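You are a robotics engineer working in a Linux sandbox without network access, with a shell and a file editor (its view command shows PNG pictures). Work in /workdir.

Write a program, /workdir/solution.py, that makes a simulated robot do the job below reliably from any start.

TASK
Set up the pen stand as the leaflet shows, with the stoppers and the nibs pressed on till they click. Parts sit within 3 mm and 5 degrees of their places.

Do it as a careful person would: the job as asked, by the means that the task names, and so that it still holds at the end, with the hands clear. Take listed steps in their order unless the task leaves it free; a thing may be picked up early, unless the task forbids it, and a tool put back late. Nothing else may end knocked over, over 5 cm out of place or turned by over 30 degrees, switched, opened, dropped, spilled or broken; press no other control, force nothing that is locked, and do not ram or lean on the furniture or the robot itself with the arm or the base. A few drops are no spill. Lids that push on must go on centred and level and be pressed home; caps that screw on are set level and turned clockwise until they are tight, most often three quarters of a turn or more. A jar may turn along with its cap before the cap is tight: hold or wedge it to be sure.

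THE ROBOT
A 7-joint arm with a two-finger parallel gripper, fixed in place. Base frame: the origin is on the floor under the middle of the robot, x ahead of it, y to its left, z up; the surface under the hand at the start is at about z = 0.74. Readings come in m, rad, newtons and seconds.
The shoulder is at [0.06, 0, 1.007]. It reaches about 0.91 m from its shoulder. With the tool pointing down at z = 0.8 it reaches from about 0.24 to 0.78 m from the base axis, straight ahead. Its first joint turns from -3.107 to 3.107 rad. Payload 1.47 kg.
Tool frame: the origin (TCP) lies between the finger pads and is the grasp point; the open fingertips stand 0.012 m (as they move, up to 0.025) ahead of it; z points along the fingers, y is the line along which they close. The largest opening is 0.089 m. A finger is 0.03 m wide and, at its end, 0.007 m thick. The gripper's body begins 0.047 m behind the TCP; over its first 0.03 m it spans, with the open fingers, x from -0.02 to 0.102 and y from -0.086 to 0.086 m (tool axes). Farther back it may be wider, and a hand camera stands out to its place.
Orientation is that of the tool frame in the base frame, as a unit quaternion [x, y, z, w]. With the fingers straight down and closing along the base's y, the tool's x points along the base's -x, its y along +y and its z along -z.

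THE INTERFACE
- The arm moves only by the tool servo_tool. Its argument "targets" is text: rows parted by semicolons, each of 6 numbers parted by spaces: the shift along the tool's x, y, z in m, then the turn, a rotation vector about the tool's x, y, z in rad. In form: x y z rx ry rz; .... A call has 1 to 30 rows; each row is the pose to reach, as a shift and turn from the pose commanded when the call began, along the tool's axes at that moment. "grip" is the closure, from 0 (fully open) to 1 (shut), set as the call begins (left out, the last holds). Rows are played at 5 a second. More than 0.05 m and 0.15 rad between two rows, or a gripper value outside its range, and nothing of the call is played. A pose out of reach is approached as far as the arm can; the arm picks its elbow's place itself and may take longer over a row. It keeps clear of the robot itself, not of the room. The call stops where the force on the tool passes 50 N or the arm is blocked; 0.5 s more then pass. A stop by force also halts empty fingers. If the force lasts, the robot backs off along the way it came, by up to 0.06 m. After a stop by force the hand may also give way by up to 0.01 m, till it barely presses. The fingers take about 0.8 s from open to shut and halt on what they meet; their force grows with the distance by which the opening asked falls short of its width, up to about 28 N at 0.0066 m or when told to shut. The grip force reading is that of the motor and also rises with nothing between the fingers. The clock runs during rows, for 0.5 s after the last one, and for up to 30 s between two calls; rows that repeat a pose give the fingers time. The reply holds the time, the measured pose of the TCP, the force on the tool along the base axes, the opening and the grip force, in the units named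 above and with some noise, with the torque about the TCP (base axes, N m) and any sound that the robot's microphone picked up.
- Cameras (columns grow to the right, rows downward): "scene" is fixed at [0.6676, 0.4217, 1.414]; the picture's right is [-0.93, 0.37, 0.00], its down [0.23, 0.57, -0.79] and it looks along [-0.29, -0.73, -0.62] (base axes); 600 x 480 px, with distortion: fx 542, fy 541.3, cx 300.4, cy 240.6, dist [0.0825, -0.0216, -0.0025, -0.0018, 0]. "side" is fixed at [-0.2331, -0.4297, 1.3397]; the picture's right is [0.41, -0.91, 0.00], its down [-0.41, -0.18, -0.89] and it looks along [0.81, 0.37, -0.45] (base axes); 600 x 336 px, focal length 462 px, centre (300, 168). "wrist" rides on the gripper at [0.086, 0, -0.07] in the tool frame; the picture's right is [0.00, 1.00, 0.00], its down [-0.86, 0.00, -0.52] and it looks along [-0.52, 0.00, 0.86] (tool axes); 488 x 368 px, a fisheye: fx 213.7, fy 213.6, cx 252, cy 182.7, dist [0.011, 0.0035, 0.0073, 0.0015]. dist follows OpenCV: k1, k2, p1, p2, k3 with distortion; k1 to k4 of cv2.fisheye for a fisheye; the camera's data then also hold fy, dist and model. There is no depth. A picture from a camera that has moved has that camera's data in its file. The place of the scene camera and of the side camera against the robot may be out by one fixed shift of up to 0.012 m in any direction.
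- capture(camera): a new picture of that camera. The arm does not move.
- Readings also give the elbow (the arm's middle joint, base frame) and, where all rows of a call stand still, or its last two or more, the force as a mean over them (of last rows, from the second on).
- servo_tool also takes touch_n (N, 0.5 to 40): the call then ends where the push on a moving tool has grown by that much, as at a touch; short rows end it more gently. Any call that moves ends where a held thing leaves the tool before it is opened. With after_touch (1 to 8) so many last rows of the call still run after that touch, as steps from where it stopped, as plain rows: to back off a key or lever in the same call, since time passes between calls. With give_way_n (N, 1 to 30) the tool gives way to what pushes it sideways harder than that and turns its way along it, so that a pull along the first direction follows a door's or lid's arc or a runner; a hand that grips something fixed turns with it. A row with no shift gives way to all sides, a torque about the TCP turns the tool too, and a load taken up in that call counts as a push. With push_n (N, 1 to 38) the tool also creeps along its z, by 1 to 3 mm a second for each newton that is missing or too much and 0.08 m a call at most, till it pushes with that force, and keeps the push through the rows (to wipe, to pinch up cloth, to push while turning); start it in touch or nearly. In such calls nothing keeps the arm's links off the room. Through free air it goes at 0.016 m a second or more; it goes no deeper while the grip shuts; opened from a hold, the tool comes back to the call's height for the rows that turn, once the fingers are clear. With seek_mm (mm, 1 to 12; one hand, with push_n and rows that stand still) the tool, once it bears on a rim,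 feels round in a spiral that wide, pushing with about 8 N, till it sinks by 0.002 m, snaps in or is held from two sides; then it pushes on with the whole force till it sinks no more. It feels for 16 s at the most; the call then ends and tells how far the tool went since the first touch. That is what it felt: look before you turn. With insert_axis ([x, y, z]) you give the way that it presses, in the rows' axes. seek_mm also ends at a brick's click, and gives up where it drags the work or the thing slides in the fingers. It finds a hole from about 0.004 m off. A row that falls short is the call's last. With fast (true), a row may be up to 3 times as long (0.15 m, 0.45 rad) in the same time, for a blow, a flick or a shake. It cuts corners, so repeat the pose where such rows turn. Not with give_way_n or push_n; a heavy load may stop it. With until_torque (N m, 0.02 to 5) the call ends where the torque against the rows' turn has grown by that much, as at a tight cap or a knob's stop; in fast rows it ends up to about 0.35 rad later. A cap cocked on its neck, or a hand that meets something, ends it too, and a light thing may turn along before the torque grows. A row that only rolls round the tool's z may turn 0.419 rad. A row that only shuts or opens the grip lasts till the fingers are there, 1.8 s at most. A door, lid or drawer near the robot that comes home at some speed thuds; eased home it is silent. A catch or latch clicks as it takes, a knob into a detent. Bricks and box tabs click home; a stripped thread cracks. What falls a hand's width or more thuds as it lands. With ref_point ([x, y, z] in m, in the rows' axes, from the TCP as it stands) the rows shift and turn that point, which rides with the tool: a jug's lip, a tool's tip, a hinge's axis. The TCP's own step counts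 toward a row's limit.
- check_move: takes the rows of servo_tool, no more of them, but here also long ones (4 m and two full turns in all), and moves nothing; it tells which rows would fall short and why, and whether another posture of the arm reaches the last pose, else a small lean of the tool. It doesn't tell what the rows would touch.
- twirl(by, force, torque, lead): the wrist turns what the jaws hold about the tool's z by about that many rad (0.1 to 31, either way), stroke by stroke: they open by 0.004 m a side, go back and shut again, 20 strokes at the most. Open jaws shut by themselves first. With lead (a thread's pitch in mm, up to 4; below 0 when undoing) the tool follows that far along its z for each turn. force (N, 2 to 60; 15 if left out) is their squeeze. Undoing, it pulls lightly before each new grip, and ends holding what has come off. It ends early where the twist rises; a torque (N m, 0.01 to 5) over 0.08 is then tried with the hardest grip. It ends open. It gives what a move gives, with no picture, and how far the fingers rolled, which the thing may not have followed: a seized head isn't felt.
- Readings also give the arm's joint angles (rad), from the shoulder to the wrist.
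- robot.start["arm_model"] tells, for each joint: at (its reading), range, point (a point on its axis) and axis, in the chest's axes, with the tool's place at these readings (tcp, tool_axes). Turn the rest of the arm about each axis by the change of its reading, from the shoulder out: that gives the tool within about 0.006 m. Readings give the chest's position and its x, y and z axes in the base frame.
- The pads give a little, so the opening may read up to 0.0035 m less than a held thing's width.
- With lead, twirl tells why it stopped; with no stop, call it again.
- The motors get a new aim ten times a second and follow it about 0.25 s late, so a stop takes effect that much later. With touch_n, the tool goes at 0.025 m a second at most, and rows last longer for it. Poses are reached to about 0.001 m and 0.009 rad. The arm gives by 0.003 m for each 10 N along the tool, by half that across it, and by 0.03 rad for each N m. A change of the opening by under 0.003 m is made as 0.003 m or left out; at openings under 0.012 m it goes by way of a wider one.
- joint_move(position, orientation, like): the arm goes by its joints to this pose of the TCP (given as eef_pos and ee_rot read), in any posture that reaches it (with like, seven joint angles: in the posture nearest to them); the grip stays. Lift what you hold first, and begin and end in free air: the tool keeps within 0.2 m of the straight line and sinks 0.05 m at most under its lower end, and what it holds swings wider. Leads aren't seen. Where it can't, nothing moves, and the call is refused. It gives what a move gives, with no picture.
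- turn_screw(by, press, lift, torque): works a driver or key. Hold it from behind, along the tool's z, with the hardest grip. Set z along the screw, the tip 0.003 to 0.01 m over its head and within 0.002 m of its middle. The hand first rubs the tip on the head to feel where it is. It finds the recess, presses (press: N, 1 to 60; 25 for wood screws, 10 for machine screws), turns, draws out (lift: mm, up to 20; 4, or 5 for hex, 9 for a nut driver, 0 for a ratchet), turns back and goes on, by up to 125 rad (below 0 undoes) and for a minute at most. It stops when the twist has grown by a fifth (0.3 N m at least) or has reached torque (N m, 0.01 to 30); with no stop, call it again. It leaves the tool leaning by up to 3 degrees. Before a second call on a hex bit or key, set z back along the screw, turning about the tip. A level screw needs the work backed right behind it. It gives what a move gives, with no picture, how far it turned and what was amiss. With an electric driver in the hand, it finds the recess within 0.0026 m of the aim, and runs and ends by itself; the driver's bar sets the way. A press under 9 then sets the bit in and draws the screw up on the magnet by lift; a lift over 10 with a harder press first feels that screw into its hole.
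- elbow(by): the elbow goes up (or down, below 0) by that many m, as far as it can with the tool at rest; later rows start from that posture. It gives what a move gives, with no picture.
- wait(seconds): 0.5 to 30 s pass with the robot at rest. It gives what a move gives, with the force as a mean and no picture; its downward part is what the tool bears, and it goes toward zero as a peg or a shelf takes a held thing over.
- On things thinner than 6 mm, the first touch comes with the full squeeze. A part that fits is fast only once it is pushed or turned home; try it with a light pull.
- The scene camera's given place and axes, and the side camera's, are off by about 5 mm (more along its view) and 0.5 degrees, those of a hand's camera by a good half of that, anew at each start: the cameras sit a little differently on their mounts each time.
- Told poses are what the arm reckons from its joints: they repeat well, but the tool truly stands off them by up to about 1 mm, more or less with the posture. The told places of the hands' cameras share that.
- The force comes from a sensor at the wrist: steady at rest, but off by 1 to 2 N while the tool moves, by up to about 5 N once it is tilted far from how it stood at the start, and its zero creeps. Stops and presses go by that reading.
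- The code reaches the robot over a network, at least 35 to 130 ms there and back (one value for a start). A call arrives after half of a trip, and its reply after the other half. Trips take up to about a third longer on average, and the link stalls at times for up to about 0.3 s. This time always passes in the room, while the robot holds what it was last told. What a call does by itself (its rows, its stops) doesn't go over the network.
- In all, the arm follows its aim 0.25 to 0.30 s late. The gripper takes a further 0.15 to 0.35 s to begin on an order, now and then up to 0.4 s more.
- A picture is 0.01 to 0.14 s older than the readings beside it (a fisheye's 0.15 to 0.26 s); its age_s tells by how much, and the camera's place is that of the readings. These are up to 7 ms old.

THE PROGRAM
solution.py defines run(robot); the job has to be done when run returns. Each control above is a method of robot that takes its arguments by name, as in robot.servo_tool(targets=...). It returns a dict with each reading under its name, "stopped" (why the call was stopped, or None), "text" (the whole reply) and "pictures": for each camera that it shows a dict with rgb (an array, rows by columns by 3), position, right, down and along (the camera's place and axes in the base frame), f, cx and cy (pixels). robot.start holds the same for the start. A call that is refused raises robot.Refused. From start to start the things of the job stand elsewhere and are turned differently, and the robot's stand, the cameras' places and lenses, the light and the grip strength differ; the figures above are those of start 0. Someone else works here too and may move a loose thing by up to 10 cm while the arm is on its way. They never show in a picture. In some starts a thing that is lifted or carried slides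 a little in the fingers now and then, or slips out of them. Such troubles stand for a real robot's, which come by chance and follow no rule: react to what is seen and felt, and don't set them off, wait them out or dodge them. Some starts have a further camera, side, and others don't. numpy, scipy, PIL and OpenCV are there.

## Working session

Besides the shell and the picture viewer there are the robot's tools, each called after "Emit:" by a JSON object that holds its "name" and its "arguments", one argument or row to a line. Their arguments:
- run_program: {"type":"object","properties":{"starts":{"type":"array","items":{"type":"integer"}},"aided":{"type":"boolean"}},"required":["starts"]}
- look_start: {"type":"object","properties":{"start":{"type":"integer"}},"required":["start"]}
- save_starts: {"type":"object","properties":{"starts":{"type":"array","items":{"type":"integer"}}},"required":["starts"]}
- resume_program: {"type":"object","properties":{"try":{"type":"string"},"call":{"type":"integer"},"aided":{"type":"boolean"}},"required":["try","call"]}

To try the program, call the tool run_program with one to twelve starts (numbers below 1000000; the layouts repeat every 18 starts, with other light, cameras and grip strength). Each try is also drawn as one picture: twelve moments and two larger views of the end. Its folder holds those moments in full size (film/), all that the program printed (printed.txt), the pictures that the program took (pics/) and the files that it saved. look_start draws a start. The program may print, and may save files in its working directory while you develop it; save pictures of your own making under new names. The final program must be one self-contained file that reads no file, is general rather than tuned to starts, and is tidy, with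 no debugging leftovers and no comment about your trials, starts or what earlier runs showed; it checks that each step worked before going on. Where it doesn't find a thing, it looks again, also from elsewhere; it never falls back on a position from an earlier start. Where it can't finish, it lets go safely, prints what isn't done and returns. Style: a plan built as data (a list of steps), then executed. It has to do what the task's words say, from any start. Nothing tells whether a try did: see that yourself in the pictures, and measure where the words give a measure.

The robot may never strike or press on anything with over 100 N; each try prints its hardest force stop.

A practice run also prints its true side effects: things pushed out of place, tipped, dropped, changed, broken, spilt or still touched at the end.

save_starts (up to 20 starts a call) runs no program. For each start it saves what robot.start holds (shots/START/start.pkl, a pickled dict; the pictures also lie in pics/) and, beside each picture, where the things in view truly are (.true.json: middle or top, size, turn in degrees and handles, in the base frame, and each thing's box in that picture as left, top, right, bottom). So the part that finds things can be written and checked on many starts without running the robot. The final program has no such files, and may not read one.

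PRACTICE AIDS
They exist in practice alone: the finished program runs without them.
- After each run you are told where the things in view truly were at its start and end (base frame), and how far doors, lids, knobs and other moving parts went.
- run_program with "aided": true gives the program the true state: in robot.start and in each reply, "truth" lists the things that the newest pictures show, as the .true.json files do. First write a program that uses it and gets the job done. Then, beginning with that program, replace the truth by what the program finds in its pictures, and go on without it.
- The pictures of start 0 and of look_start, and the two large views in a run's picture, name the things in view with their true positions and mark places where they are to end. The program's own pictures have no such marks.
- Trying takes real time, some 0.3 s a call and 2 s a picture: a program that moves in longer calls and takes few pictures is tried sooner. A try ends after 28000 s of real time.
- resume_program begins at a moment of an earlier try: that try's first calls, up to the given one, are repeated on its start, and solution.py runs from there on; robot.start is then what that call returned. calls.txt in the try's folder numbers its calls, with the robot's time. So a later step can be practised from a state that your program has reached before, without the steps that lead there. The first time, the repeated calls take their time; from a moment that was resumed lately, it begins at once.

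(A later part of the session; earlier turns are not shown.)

```bash
cd /workdir && cat src/10_shapes.py
```

```text
"""Set up the pen stand: inkwells, stoppers, pen holders and nibs, in the leaflet's order.

Everything is found by fitting solid models of the parts to the wrist camera's
pictures. Grasps and paths are chosen against the same models. The plan is the
list PLAN at the end of this file; run() works through it and checks each step.
"""
from collections import Counter, namedtuple
from contextlib import contextmanager
from functools import cached_property, lru_cache
from itertools import product

import cv2
import numpy as np
from scipy.ndimage import gaussian_filter, map_coordinates
from scipy.spatial.transform import Rotation

MM = 0.001
DEG = np.pi / 180
X, Y, Z = np.eye(3)
TABLE_Z = 0.74
GREEN, LEATHER, WOOD, DARK_WOOD, SLATE, GREY, BRASS, WHITE, RED, BLACK, HAND, PAPER = range(12)
UNLIT = {SLATE: GREY, WOOD: DARK_WOOD}


# ------------------------------------------------------------------ geometry

def unit(v):
    return np.asarray(v) / (norm(v)[..., None] + 1e-12)


def norm(v):
    return np.sqrt(dot(v, v))


def dot(a, b):
    return np.einsum('...i,...i', a, b)


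def square_to(v, axis):
    return v - axis * dot(v, axis)[..., None]


def turn(vector):
    return Rotation.from_rotvec(vector).as_matrix()


def turn_of(matrix):
    return Rotation.from_matrix(matrix).as_rotvec()


def angle(a, b):
    return np.arccos(np.clip(dot(unit(a), unit(b)), -1, 1))


def between(a, b):
    """The least turn from direction a to direction b."""
    return unit(np.cross(a, b)) * angle(a, b)


def heading(v):
    return np.arctan2(v[1], v[0])


def grid(*axes):
    """All combinations of the values, one to a row."""
    return np.stack(np.meshgrid(*axes, indexing='ij'), -1).reshape(-1, len(axes))


def ring_of(count):
    """Level directions, evenly spaced."""
    a = (np.arange(count) + 0.5) * 2 * np.pi / count
    return np.stack([np.cos(a), np.sin(a), 0 * a], 1)


class Pose:
    """A place p and axes R; calling it maps points out of its frame."""

    def __init__(self, p=(0, 0, 0), R=np.eye(3)):
        self.p, self.R = np.array(p, float), np.array(R, float)

    def __call__(self, points):
        return np.asarray(points) @ self.R.T + self.p

    def __matmul__(self, other):
        return Pose(self(other.p), self.R @ other.R)

    def local(self, points):
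        return (points - self.p) @ self.R

    def inverse(self):
        return Pose(-self.p @ self.R, self.R.T)

    def shifted(self, by):
        return Pose(self.p + by, self.R)

    @property
    def axis(self):
        return self.R[:, 2]

    @property
    def tilt(self):
        return angle(self.axis, Z)


# Each solid tells how far points are from it (distance), where rays meet it and what stuff
# they meet there (hit), which edges it shows (outline), and points on its surface (skin).

def slab(origin, rays, low, high):
    """Where rays enter and leave a box."""
    step = 1 / np.where(np.abs(rays) < 1e-9, 1e-9, rays)
    a, b = (low - origin) * step, (high - origin) * step
    return np.maximum(np.minimum(a, b).max(1), 0), np.maximum(a, b).min(1)


class Box:
    """A box between two corners, with round holes (x, y, radius, height of the floor) in its top, all in mm."""

    def __init__(self, low, high, stuff, holes=(), frame=Pose(), sharp='top sides'):
        self.low, self.high = np.array(low) * MM, np.array(high) * MM
        self.stuff, self.frame, self.holes = stuff, frame, np.array(holes) * MM
        size = self.high - self.low
        lines = []
        for k, (i, j) in enumerate(((1, 2), (0, 2), (0, 1))):
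            count = int(np.clip(size[k] / (3 * MM), 3, 40))
            for a in (self.low, self.high):
                for b in (self.low, self.high):
                    if ('sides' if k == 2 else 'top' if b is self.high else 'foot') in sharp:
                        points = np.zeros((count, 3))
                        points[:, k] = self.low[k] + size[k] * np.linspace(0.06, 0.94, count)
                        points[:, i], points[:, j] = a[i], b[j]
                        lines.append((points, np.tile(np.eye(3)[k], (count, 1))))
        for x, y, radius, _ in holes:
            ring = ring_of(int(16 + 2 * radius))
            lines.append(((ring * radius + (x, y, high[2])) * MM, np.cross(Z, ring)))
        self.lines = lines

    def distance(self, points):
        d = np.maximum(self.low - points, points - self.high)
        d = norm(np.maximum(d, 0)) + np.minimum(d.max(-1), 0)
        for x, y, radius, floor in self.holes:
            d = np.maximum(d, np.minimum(radius - norm(points[..., :2] - (x, y)), points[..., 2] - floor))
        return d

    def hit(self, origin, rays, shrink=0.0):
        enter, leave = slab(origin, rays, self.low + shrink, self.high - shrink)
        side = origin[2] + enter * rays[:, 2] < self.high[2] - shrink - 1e-5
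        return np.where(enter < leave, enter, np.inf), np.where(side, UNLIT.get(self.stuff, self.stuff), self.stuff)

    def outline(self, eye):
        return self.lines

    def skin(self, spacing):
        points = grid(*(np.linspace(a, b, int(np.ceil((b - a) / spacing)) + 1) for a, b in zip(self.low, self.high)))
        return self.frame(points[self.distance(points) > -1e-6])


class Lathe:
    """A turned solid. Its profile lists (radius mm, height mm, stuff from there on, sharp)."""
    CELL, MARGIN = 0.2 * MM, 16 * MM

    def __init__(self, profile, frame=Pose()):
        self.frame = frame
        self.rz = np.array([row[:2] for row in profile]) * MM
        (_, bottom), (radius, top) = self.rz.min(0), self.rz.max(0)
        self.low, self.high = np.array([-radius, -radius, bottom]), np.array([radius, radius, top])
        r, z = np.meshgrid(np.arange(0, radius + self.MARGIN, self.CELL),
                           np.arange(bottom - self.MARGIN, top + self.MARGIN, self.CELL), indexing='ij')
        nodes = np.stack([r, z], -1)
        gaps, inside = [], np.zeros(r.shape, bool)
        for a, b in zip(self.rz[:-1], self.rz[1:]):
            along = np.clip((nodes - a) @ (b - a) / ((b - a) @ (b - a)), 0, 1)
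            gaps.append(norm(nodes - a - along[..., None] * (b - a)))
            if a[1] != b[1]:
                inside ^= ((a[1] > z) != (b[1] > z)) & (r < a[0] + (z - a[1]) * (b[0] - a[0]) / (b[1] - a[1]))
        self.field = np.min(gaps, 0) * np.where(inside, -1, 1)
        self.stuffs = np.array([row[2] for row in profile])[np.argmin(gaps, 0)]
        self.lines = []
        for r, z, _, sharp in profile:
            if sharp:
                ring = ring_of(int(16 + 2 * r))
                self.lines.append(((ring * r + Z * z) * MM, np.cross(Z, ring)))

    def cells(self, points):
        i = np.hypot(points[..., 0], points[..., 1]) / self.CELL
        j = (points[..., 2] - self.low[2] + self.MARGIN) / self.CELL
        ci, cj = np.minimum(i, self.field.shape[0] - 1), np.clip(j, 0, self.field.shape[1] - 1)
        return ((ci + 0.5).astype(int), (cj + 0.5).astype(int)), np.hypot(i - ci, j - cj) * self.CELL

    def distance(self, points):
        cell, beyond = self.cells(points)
        d = self.field[cell]
        return np.where(beyond > 0, np.hypot(d, beyond), d)

    def hit(self, origin, rays, shrink=0.0):
        depth, stuff = np.full(len(rays), np.inf), np.zeros(len(rays), int)
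        enter, leave = slab(origin, rays, self.low, self.high)
        k = np.flatnonzero(enter < leave)
        if len(k):
            t = enter[k, None] + (leave - enter)[k, None] * np.linspace(0, 1, 40)
            points = origin + t[..., None] * rays[k, None]
            solid = self.distance(points) < -shrink
            rows, first = np.arange(len(k)), solid.argmax(1)
            depth[k] = np.where(solid.any(1), t[rows, first], np.inf)
            stuff[k] = self.stuffs[self.cells(points[rows, first])[0]]
        return depth, stuff

    def outline(self, eye):
        lines = list(self.lines)
        reach, bearing = np.hypot(eye[0], eye[1]) + 1e-9, heading(eye)
        for a, b in zip(self.rz[:-1], self.rz[1:]):
            dr, dz = b - a
            if dz < 1.9 * MM:
                continue
            cosine = (a[0] + dr * (eye[2] - a[1]) / dz) / reach
            if abs(cosine) < 0.97:
                count = max(2, int(dz / (1.6 * MM)))
                rz = a + (b - a) * ((np.arange(count) + 0.5) / count)[:, None]
                for side in (-1, 1):
                    phi = bearing + side * np.arccos(cosine)
                    out = np.array([np.cos(phi), np.sin(phi), 0])
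                    lines.append((rz[:, :1] * out + rz[:, 1:] * Z, np.tile(unit(dr * out + dz * Z), (count, 1))))
        return lines

    def skin(self, spacing):
        rz = np.vstack([np.linspace(a, b, int(norm(b - a) / spacing) + 1, endpoint=False)
                        for a, b in zip(self.rz[:-1], self.rz[1:])])
        return np.vstack([ring_of(1 + int(2 * np.pi * r / spacing)) * r + z * Z for r, z in rz])


class NibTube(Lathe):
    """A tube whose upper part is cut away to a point on its -y side."""
    RADIUS, SHOULDER, LENGTH = 3.8 * MM, 20 * MM, 38 * MM

    def __init__(self):
        r, top = self.RADIUS / MM, self.LENGTH / MM
        super().__init__([(0, 0, BRASS, 0), (r, 0, BRASS, 1), (r, top, BRASS, 0), (0, top, BRASS, 0)])
        z = np.linspace(self.SHOULDER + 0.2 * MM, self.LENGTH - 0.3 * MM, 18)
        for side in (-1, 1):
            points = np.stack([side * np.sqrt(self.RADIUS ** 2 - self.cut(z) ** 2), self.cut(z), z], 1)
            self.lines.append((points, unit(np.gradient(points, axis=0))))

    def cut(self, z):
        return self.RADIUS * (2 * ((self.LENGTH - np.clip(z, 0, self.LENGTH)) / (self.LENGTH - self.SHOULDER)) ** 2 - 1)

    def distance(self, points):
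        return np.maximum(super().distance(points), 0.8 * (points[..., 1] - self.cut(points[..., 2])))

    def outline(self, eye):
        return [(p[self.distance(p) < 0.3 * MM], t[self.distance(p) < 0.3 * MM]) for p, t in super().outline(eye)]


class Thing:
    """Some solids at a pose."""

    def __init__(self, kind, pose, solids=None):
        self.kind, self.pose = kind, pose
        self.solids = solids or MODELS[kind]

    @property
    def middle(self):
        return self.pose(self.solids[0].frame((self.solids[0].low + self.solids[0].high) / 2))

    @property
    def standing(self):
        return abs(self.pose.axis[2]) > np.cos(30 * DEG)

    @property
    def radius(self):
        """That of a ball about the middle which holds the thing."""
        return norm(self.solids[0].high - self.solids[0].low) / 2 + 0.02 * (len(self.solids) > 1)

    def distance(self, points):
        return np.min([s.distance((self.pose @ s.frame).local(points)) for s in self.solids], 0)

    def outline(self, eye):
        """Points on the edges that show from the eye, with the edges' directions."""
        points, tangents = [], []
        for solid in self.solids:
            frame = self.pose @ solid.frame
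            for p, t in solid.outline(frame.local(eye)):
                points.append(frame(p))
                tangents.append(t @ frame.R.T)
        return np.vstack(points), np.vstack(tangents)


def cast(things, eye, rays, shrink=0.0):
    """The depth and the stuff that each ray meets first; the table lies under everything."""
    depth = (TABLE_Z - shrink - eye[2]) / np.minimum(rays[:, 2], -1e-3)
    stuff = np.full(len(rays), GREEN)
    for thing in things:
        for solid in thing.solids:
            frame = thing.pose @ solid.frame
            d, s = solid.hit(frame.local(eye), rays @ frame.R, shrink)
            nearer = d < depth
            depth, stuff = np.where(nearer, d, depth), np.where(nearer, s, stuff)
    return depth, stuff


# -------------------------------------------------------------------- models

# The shapes of the things, in mm, each in its own frame.
WELLS = [(-30, -16), (30, -16)]
SOCKETS = [(-64, 30), (64, 30)]
RACK = {'nib': [(0, -75, 30), (0, -25, 30)], 'black holder': [(0, 25, 6)], 'red holder': [(0, 75, 6)]}
WELL_FLOOR, SLATE_TOP, BLOCK_TOP = 10, 24, 30
SOCKET = [(0, 24, BRASS, 0), (10.9, 24, BRASS, 1), (10.9, 25.8, BRASS, 0), (8.1, 28, BRASS, 0), (8.1, 53, BRASS, 0),
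          (9.7, 57, BRASS, 0), (9.7, 58, BRASS, 1), (7.7, 58, BRASS, 1), (5.2, 50, BRASS, 0), (5.2, 26, BRASS, 0),
          (0, 26, BRASS, 0)]
LEAFLET_LEAN = 30 * DEG


def holder(stuff):
    return [Lathe([(0, 0, stuff, 0), (4.4, 0, stuff, 1), (4.4, 30, stuff, 0), (5.6, 80, stuff, 0),
                   (5.3, 104.2, BRASS, 0), (6, 104.3, BRASS, 1), (6, 120.6, BRASS, 1), (2.7, 120.6, BRASS, 0),
                   (2.7, 128.4, BRASS, 1), (2, 129, BRASS, 0), (0, 129, BRASS, 0)])]


MODELS = {
    'board': [Box((-193.9, -128.9, 0), (193.9, 128.9, 9.9), WOOD, sharp='top'),
              Box((-186.9, -121.9, 0), (186.9, 121.9, 10), LEATHER, sharp='top')],
    'base': [Box((-85, -55, 0), (85, 55, 6), GREY, sharp=''),
             Box((-82, -52, 0), (82, 52, SLATE_TOP), SLATE, [(x, y, 17.4, WELL_FLOOR) for x, y in WELLS], sharp='top')]
            + [Lathe(SOCKET, Pose((x * MM, y * MM, 0))) for x, y in SOCKETS],
    'block': [Box((-22.1, -98, 0), (22.1, 98, BLOCK_TOP), WOOD)],
    'leaflet': [Box((-212, 0, 0), (212, 3, 306), PAPER, frame=Pose(R=turn(-LEAFLET_LEAN * X)), sharp='top sides foot')],
    'inkwell': [Lathe([(0, 0, WHITE, 0), (15.7, 0, WHITE, 0), (16.9, 1.2, WHITE, 1), (16.9, 15, WHITE, 0),
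                       (21, 17.4, WHITE, 1), (21, 21.7, WHITE, 1), (21, 25.5, WHITE, 1), (20.9, 28, WHITE, 0),
                       (20, 32.2, WHITE, 1), (18, 33, WHITE, 0), (10.3, 33, WHITE, 0), (9.6, 32.8, GREY, 1),
                       (9.6, 5, GREY, 0), (0, 5, GREY, 0)])],
    'stopper': [Lathe([(0, 0, WOOD, 0), (9, 0, WOOD, 1), (9.8, 1.2, WOOD, 0), (9.8, 7, BRASS, 0), (14.6, 7, BRASS, 1),
                       (14.6, 10.2, BRASS, 1), (4.8, 12, BRASS, 0), (4.8, 15, BRASS, 0), (7.4, 17.2, BRASS, 1),
                       (7.4, 26.4, BRASS, 1), (4, 27.8, BRASS, 0), (0, 28, BRASS, 0)])],
    'black holder': holder(BLACK),
    'red holder': holder(RED),
    'nib': [NibTube()],
}

FULL_GAP = 0.0889
PAD = 16


def tip_of(gap):
    """How far the fingertips stand ahead of the TCP; they swing on an arc."""
    return np.sqrt(0.055 ** 2 - (0.0355 - (FULL_GAP - gap) / 2) ** 2) - 0.030


def fingers(gap, grow=0):
    """The boxes of both fingers and their links, in the tool frame."""
    y, z = gap / 2 / MM, tip_of(gap) / MM
    boxes = []
    for low, high in (((-PAD, y, z - 45), (PAD, y + 7, z)), ((-9, y + 7, z - 45), (9, y + 13.5, z - 9)),
                      ((-PAD, y, z - 62), (PAD, y + 20, z - 40)), ((-9, y, z - 95), (9, y + 42, z - 55))):
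        for side in (0, np.pi):
            boxes.append(Box(np.array(low) - grow, np.array(high) + grow, HAND, frame=Pose(R=turn(side * Z)), sharp=''))
    return boxes


PALM = [Box((-23, -52, -110), (23, 52, -47), HAND, sharp=''), Box((-36, -50, -190), (36, 50, -110), HAND, sharp='')]
FITTINGS = [Box((-56, -19, -120), (-23, 19, -82), HAND, sharp=''),
            Box((-14, -13, -26), (14, 13, 0), HAND, frame=Pose((0.086, 0, -0.074), turn(-31 * DEG * Y)), sharp=''),
            Box((-60, -7, -22), (-14, 7, -10), HAND, frame=Pose((0.086, 0, -0.074), turn(-31 * DEG * Y)), sharp='')]
```

```bash
cd /workdir && cat src/27_scene.py dev/logwrap.py dev/build.sh dev/g1.py
```

```text
class Trouble(Exception):
    """Something did not go as planned."""


def find_board(views):
    places = grid(*(np.arange(a, b, 0.025) for a, b in WORKSPACE.T), np.arange(0, 180, 15) * DEG)
    return search_face(views, 'board', places, TABLE_Z)


def find_fixtures(views):
    """The board, the base, the block and the leaflet. Fitting them also shows how the camera sits on its mount."""
    board = find_board(views)
    if not board:
        raise Trouble('the board is not in sight')
    level = TABLE_Z + 10 * MM
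    offsets = np.arange(-0.3, 0.3, 0.02)
    places = grid(board.pose.p[0] + offsets, board.pose.p[1] + offsets, np.arange(0, 180, 15) * DEG)
    base, block = (search_face(views, kind, places, level) for kind in ('base', 'block'))
    if not (base and block):
        raise Trouble('the base or the block is not in sight')
    base = max((base, Thing('base', base.pose @ HALF_TURN)), key=lambda t: colour_check(t, views, [board, block]).suits)
    fit(views, [board, base], [FLAT, FLAT], [block], (8, 5, 3, 2), mount_sigma=[4 * MM] * 3 + [0.008] * 3)
    refit(block, views, [board, base], FLAT, NUDGES)
    shares = fit(views, [board, base, block], [FLAT, NEARLY_FLAT, FLAT], (), (2, 1.5, 1.5),
                 mount_sigma=[2 * MM] * 3 + [0.004] * 3)
    if shares[1] < 0.42:
        raise Trouble('the base is not seen clearly')
    yaw, back, aside = grid(np.arange(0, 360, 10) * DEG, np.arange(0.16, 0.45, 0.03), np.arange(-0.2, 0.21, 0.04)).T
    places = np.stack([board.pose.p[0] - np.sin(yaw) * back + np.cos(yaw) * aside,
                       board.pose.p[1] + np.cos(yaw) * back + np.sin(yaw) * aside, yaw], 1)
    leaflet = search_face(views, 'leaflet', places, TABLE_Z)
    if leaflet:
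        refit(leaflet, views, [board, base, block], FLAT, NUDGES, enough=0.95)
    return [thing for thing in (board, base, block, leaflet) if thing]


def distinct(found):
    """The parts among these (sureness, part), surest first, less those that are another look at a surer one."""
    parts = []
    for _, part in sorted(found, key=lambda entry: -entry[0]):
        if all(norm(part.middle - other.middle) > max(1.5 * part.solids[0].high[0], 20 * MM) for other in parts):
            parts.append(part)
    return parts


class Scene:
    """What is where: all things but the one in the hand, and which of them sit in the plan's places."""

    def __init__(self, plan, views, in_hand=None, refuted=()):
        self.views, self.things, self.refuted = views, find_fixtures(views), refuted
        self.table = table_top(views)
        self.placed = {'base': self.get('base')}
        found = []
        for step in plan:
            if step.on in self.placed:
                part = Thing(step.kind, self.seat(step))
                riders = [Thing(s.kind, part.pose @ Pose(np.array(s.at) * MM)) for s in plan if s.on == step.name]
                sure = confirm_lodged(part, views, self.things + riders, True) * self.trust(part)
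                if sure > 0.27 and self.is_home(part, step):
                    self.place(part, step)
                elif sure > SURE:
                    found.append((sure, part))
        wanted = Counter(STOCK) - Counter([in_hand, *(thing.kind for thing in self.things)])
        found += self.racked(wanted)
        self.things += [part for _, part in found]
        self.complete = all([self.find_loose(kind, wanted[kind], found) for kind in STOCK])

    def get(self, kind):
        return next(thing for thing in self.things if thing.kind == kind)

    def without(self, *things):
        return [thing for thing in self.things if thing not in things]

    def loose(self, *kinds):
        return [thing for thing in self.things if thing.kind in kinds and thing not in self.placed.values()]

    def seat(self, step):
        return Pose(self.placed[step.on].pose(np.array(step.at) * MM), self.placed['base'].pose.R)

    def blockers(self, step):
        """The loose parts that are in the way at the step's place."""
        skin = self.seat(step)(MODELS[step.kind][0].skin(4 * MM))
        return [part for part in self.loose(*STOCK) if part.distance(skin).min() < 4 * MM]

    def is_home(self, part, step):
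        seat = self.seat(step)
        return norm(part.pose.p - seat.p) < 3 * MM and angle(part.pose.axis, seat.axis) < 5 * DEG

    def place(self, part, step):
        self.things.append(part)
        self.placed[step.name] = part

    def trust(self, part):
        """Less than 1 where a close look has already failed to find a part."""
        return 0.85 ** sum(norm(place - part.middle) < 20 * MM for place in self.refuted)

    def racked(self, wanted):
        """The parts on the block, each with how sure that is; they also tell which way round the block stands."""
        block, choices = self.get('block'), []
        for pose in (block.pose, block.pose @ HALF_TURN):
            parts = [Thing(kind, pose @ Pose(np.array(at) * MM)) for kind in RACK if wanted[kind] for at in RACK[kind]]
            found = [(confirm_lodged(part, self.views, self.things + parts) * self.trust(part), part) for part in parts]
            choices.append([(sure, part) for sure, part in found if sure > 0.3])
        return max(choices, key=lambda found: sum(sure for sure, _ in found))

    def find_loose(self, kind, count, found):
        """Keep the likeliest `count` parts of a kind, looking beyond those found if need be; says if all are there."""
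        found = [(sure, part) for sure, part in found if part.kind == kind]
        for sure, part in sightings(self.views, kind, self.things, self.table, count + 4) if len(found) < count else ():
            sure = sure and sure * self.trust(part)
            if sure > 0.32:
                found.append((sure, part))
            if sure > 0.32 and count > 1 and (kind != 'nib' or sure > 0.55):
                self.things.append(part)
            if len(distinct([entry for entry in found if entry[0] > 0.55])) >= count:
                break
        self.things = self.without(*(part for _, part in found)) + distinct(found)[:count]
        return len(distinct(found)) >= count


# ---- development logging (not part of the final program)
import pickle as _pk, time as _time, traceback as _tb
_LOG = []
_TR = open('trace.txt', 'w')
_ST = dict(n=0, depth=0, truth=None, tag='', t0=_time.time())
_KINDS = {'slate stand base': 'base', 'brown desk board': 'board', 'nib block': 'block', 'china inkwell': 'inkwell',
          'brass stopper': 'stopper', 'black pen holder': 'black holder', 'red pen holder': 'red holder', 'gilt nib': 'nib'}
def _log(*a): print(' ' * _ST['depth'] + ' '.join(map(str, a)), file=_TR, flush=True)
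def _v(p, k=1000, d=1): return '(' + ' '.join('%.*f' % (d, x * k) for x in p) + ')'
def _th(t):
    s = '%s@%s t%.1f h%.0f' % (t.kind, _v(t.middle), t.pose.tilt / DEG, heading(t.pose.R[:, 0] if t.standing else t.pose.axis) / DEG)
    tr = [u for u in _ST['truth'] or [] if _KINDS.get(u['name']) == t.kind]
    if tr and t.kind not in ('base', 'board'):
        u = min(tr, key=lambda u: norm(u['centre'] - t.middle))
        s += ' [err%s t%s y%.0f]' % (_v(t.middle - u['centre']), u['tilt'], u['yaw'])
    return s
class _Robot:
    def __init__(s, r): s._r, s.start, s.Refused = r, r.start, r.Refused
    def __getattr__(s, name):
        def call(**kw):
            _ST['n'] += 1
            o = getattr(s._r, name)(**kw)
            if name == 'capture':
                _ST['truth'] = o.get('truth')
                d = {k: v for k, v in o['pictures'][kw['camera']].items() if k != 'rgb'}
                a = _ST['arm']
                d.update(p=a.tool.p, R=a.tool.R, gap=a.gap, truth=o.get('truth'), cam=kw['camera'], tag=_ST['tag'], n=_ST['n'])
                _LOG.append(d); _log('#%d capture' % _ST['n'])
            elif 'eef_pos' in o:
                R = Rotation.from_quat(o['ee_rot']).as_matrix()
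                snd = [l for l in o['text'].splitlines() if l.startswith('heard')]
                _log('#%d t%.0f r%s %s %s lean%.0f j%s F%s gap%.1f gf%.0f %s %s' % (
                    _ST['n'], o['time'], kw['targets'].count(';') + 1 if 'targets' in kw else name, ' '.join('%s=%.3g' % e for e in kw.items() if isinstance(e[1], (int, float))),
                    _v(o['eef_pos']), angle(R[:, 2], -Z) / DEG, _v(np.array(o['joint angles'])[[2, 4, 5, 6]], 1, 1), _v(o['ft_force'], 1), o['finger_gap'] * 1000, o['gripper_force'],
                    (o['stopped'] or '')[:70], snd or ''))
            else:
                _log('#%d %s %s' % (_ST['n'], name, o['text'][:300]))
            return o
        return call
def _show(x):
    if isinstance(x, Thing): return _th(x)
    if isinstance(x, Pose): return _v(x.p) + 't%.0f' % (x.tilt / DEG)
    if isinstance(x, Step): return x.name
    if isinstance(x, Transfer): return 'T(cost %.1f pick %s place %s goal %s w%.1f)' % (x.cost, _show(x.pick), _show(x.place), _show(x.goal), x.hold.width * 1000)
    if isinstance(x, (float, np.floating)): return '%.3f' % x
    if isinstance(x, (bool, np.bool_, str, int)): return str(x)
    if isinstance(x, tuple): return ' '.join(_show(e) for e in x)
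    return ''
def _trace(name):
    f = getattr(Worker, name)
    def g(self, *a, **kw):
        _log('>', name, _show(a), 'cpu%.0f' % (_time.time() - _ST['t0'])); _ST['depth'] += 1; old = _ST['tag']; _ST['tag'] = name
        try:
            r = f(self, *a, **kw)
            if _show(r): _log('=', _show(r))
            if name == 'survey':
                _log('mount', _v(self.arm.camera.mount.p), _v(turn_of(self.arm.camera.mount.R), 1 / DEG, 2), 'placed', list(self.scene.placed), 'complete', self.scene.complete)
                for t in self.scene.things: _log(_th(t))
            if name in ('inspect_hold', 'take') and self.part: _log('hold', _v(self.hold.pose.p), _v(self.hold.pose.axis, 1, 3), _th(self.part))
            return r
        except Trouble as e:
            _log('! ', e); raise
        finally:
            _ST['depth'] -= 1; _ST['tag'] = old
    setattr(Worker, name, g)
for _n in vars(Worker).copy():
    if not _n.startswith('_') and _n not in ('obstacles', 'load', 'check_grip', 'follow', 'lower', 'move', 'settle', 'travel', 'rise', 'look_from', 'aim', 'done', 'work', 'look_for_board', 'reporting'):
        _trace(_n)
_confirm, _refit, _check = confirm, refit, colour_check
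def refit(thing, views, *a, **kw):
    before = thing.pose
    r = _refit(thing, views, *a, **kw)
    _ST['edges'] = r
    if len(views) == 1: _log('refit %.2f moved%s' % (r, _v(thing.pose.p - before.p)), _th(thing))
    return r
def colour_check(thing, views, *a):
    r = _check(thing, views, *a)
    if len(views) == 1 and (r[0] < 0.6 or _ST['tag'] != 'check_surroundings') and r[3]: _log('colour', thing.kind, '%.2f %.2f %.2f %d' % r)
    return r
def confirm(part, views, *a, **kw):
    r = _confirm(part, views, *a, **kw)
    _log('confirm %.2f' % r, '' if len(views) == 1 else 'e%.2f ' % _ST['edges'] + _th(part))
    return r
DROPS = []
LIFT_DROPS = []
SEAT_DROPS = []
import os as _os
_follow = Worker.follow
def _drop_follow(self, poses, **o):
    if self.part and _ST['tag'] in ('line_up', 'set_down') and len(poses) > 7 and not o and _ST['drops'] and _ST['drops'][0] in self.part.kind:
        if _ST['rng'].random() < 0.6 or _ST.get('skipped'):
            _ST['drops'].pop(0); _ST['skipped'] = False
            k = int(_ST['rng'].integers(1, len(poses) - 3))
            self.arm.follow(poses[:k], rest=0)
            _log('INJECTED DROP', self.part.kind, _v(self.arm.tool.p))
            self.arm.follow(poses[k:k + 4], rest=0, grip=float(1 - (self.hold.width + 0.012) / FULL_GAP))
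            self.arm.open_to(0)
            self.check_grip()
        _ST['skipped'] = True
    return _follow(self, poses, **o)
Worker.follow = _drop_follow
_take = Worker.take
def _drop_take(self, part, transfer, lift=True):
    r = _take(self, part, transfer, lift)
    if r and lift and _ST['lift'] and _ST['lift'][0] in part.kind:
        _ST['lift'].pop(0); a = _ST['rng'].uniform(0, 6.28); u = _ST['rng'].uniform(0, 1)
        self.move(self.arm.tool.shifted(u * 4 * MM * np.array([np.cos(a), np.sin(a), 0]) + u * 0.06 * Z))
        _log('INJECTED DROP', self.part.kind, _v(self.arm.tool.p))
        self.arm.open_to(self.hold.width + 0.012); self.arm.open_to(0); self.check_grip()
    return r
Worker.take = _drop_take
_insert = Worker.insert
def _drop_insert(self, step, home):
    if _ST['seat'] and _ST['seat'][0] in step.kind:
        _ST['seat'].pop(0); a = _ST['rng'].uniform(0, 6.28)
        self.move(self.arm.tool.shifted(_ST['rng'].uniform(2, 9) * MM * np.array([np.cos(a), np.sin(a), 0]) + _ST['rng'].uniform(0, 0.015) * Z))
        _log('INJECTED DROP', self.part.kind, _v(self.arm.tool.p - home.p))
        self.arm.open_to(self.hold.width + 0.012); self.rise()
    return _insert(self, step, home)
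Worker.insert = _drop_insert
if LIFT_DROPS: MOST_TROUBLES = 7
if SEAT_DROPS:
    PLAN = PLAN[:4] if 'holder' not in SEAT_DROPS else PLAN; MOST_TROUBLES = 6
_run, _init = run, Arm.__init__
def _arm_init(self, robot):
    _ST['arm'] = self; _init(self, robot)
Arm.__init__ = _arm_init
def run(robot):
    _ST['rng'] = np.random.default_rng(int(robot.start['pictures']['wrist']['rgb'].sum()) if 'wrist' in robot.start.get('pictures', {}) else 1); _ST['drops'] = list(DROPS); _ST['seat'] = list(SEAT_DROPS); _ST['lift'] = list(LIFT_DROPS); _log(_os.getcwd())
    try:
        _run(_Robot(robot))
    except Exception:
        _log(_tb.format_exc()); raise
    finally:
        a = _ST['arm']
        _pk.dump(dict(log=_LOG, mount=(a.camera.mount.p, a.camera.mount.R), tint=a.camera.tint), open('shots.pkl', 'wb'))
        _log('end cpu%.0f calls %d' % (_time.time() - _ST['t0'], _ST['n']))
#!/bin/bash
cd /workdir; cat src/*.py > solution.py
if [ "$1" = dbg ]; then cat dev/logwrap.py >> solution.py; fi
python3 -m py_compile solution.py && wc -l solution.py
"""Lying nibs at random places near the work: what does the planner do?"""
from f2 import *
from multiprocessing import Pool
def setup(seed):
    r=np.random.default_rng(seed); S=scene_of(r.integers(0,16))
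    S.things=[t for t in S.things if t.kind not in STOCK]
    for step in PLAN[:7]: S.place(Thing(step.kind,S.seat(step)),step)
    a=S.get('block').pose([0,-.05*np.sign(S.get('block').pose.local(S.get('block').pose.p+0*Z)[1]+1e-9),0]); b=S.seat(PLAN[7]).p
    for _ in range(999):
        p=a+(b-a)*r.uniform(0,1.1)+np.r_[r.normal(0,.035,2),0]; fl=floor_at(p[None],S.things)[0]
        t=resting('nib',p,90*DEG,r.uniform(0,6.28),fl); sk=t.pose(t.solids[0].skin(.003))
        if distances(sk,S.things,.01).min()>-.0003 and (floor_at(t.pose(np.outer((.008,.02),Z)),S.things)==fl).all(): break
    S.things.append(t); return S,t
def go(seed):
    S,t=setup(seed); step=PLAN[7]; out='%d '%seed; t0=time.time()
    for k in range(4):
        things=S.without(t); q=S.get('base').pose.local(t.middle)*1e3
        out+='(%d,%d,z%d)'%(q[0],q[1],t.middle[2]*1e3)
        T=plan_transfer(t,STEADY_GRIPS['nib'],[(0,S.seat(step))],things)
        if T: out+=' direct(%d,%d;%.0f h%.1f)'%(180-T.pick.tilt/DEG+.5,180-T.place.tilt/DEG+.5,T.cost,T.hold.cost); return k,True,out+' %.0fs'%(time.time()-t0)
        for tilt in (0,90):
            T=plan_transfer(t,GRIPS['nib'],free_places(S,t,tilt),things)
            if T and T.cost<AWKWARD: out+=' down%d(%d,%d;%.0f h%.1f)'%(tilt,180-T.pick.tilt/DEG+.5,180-T.place.tilt/DEG+.5,T.cost,T.hold.cost); return k,True,out+' %.0fs'%(time.time()-t0)
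        if T: out+=' awk%.0f'%T.cost
        t1=time.time(); P=plan_shove(S,t)
        if not P: return k,False,out+' STUCK %.0fs'%(time.time()-t0)
        d=P[1].p-P[0].p; out+=' shove(%dmm lean%d %.0fs) '%(norm(d)*1e3,180-P[0].tilt/DEG+.5,time.time()-t1)
        p=t.middle+d-.004*unit(d); t.pose=resting('nib',p,90*DEG,heading(d)+np.pi/2,floor_at(p[None],things)[0]).pose
    return 4,False,out
if __name__=='__main__':
    R=[]
    for k,ok,out in Pool(2).imap(go,range(int(sys.argv[1]),int(sys.argv[2]))):
        R.append((k,ok))
        if k or not ok or len(sys.argv)>3: print(out,flush=True)
    print(Counter(R))
```

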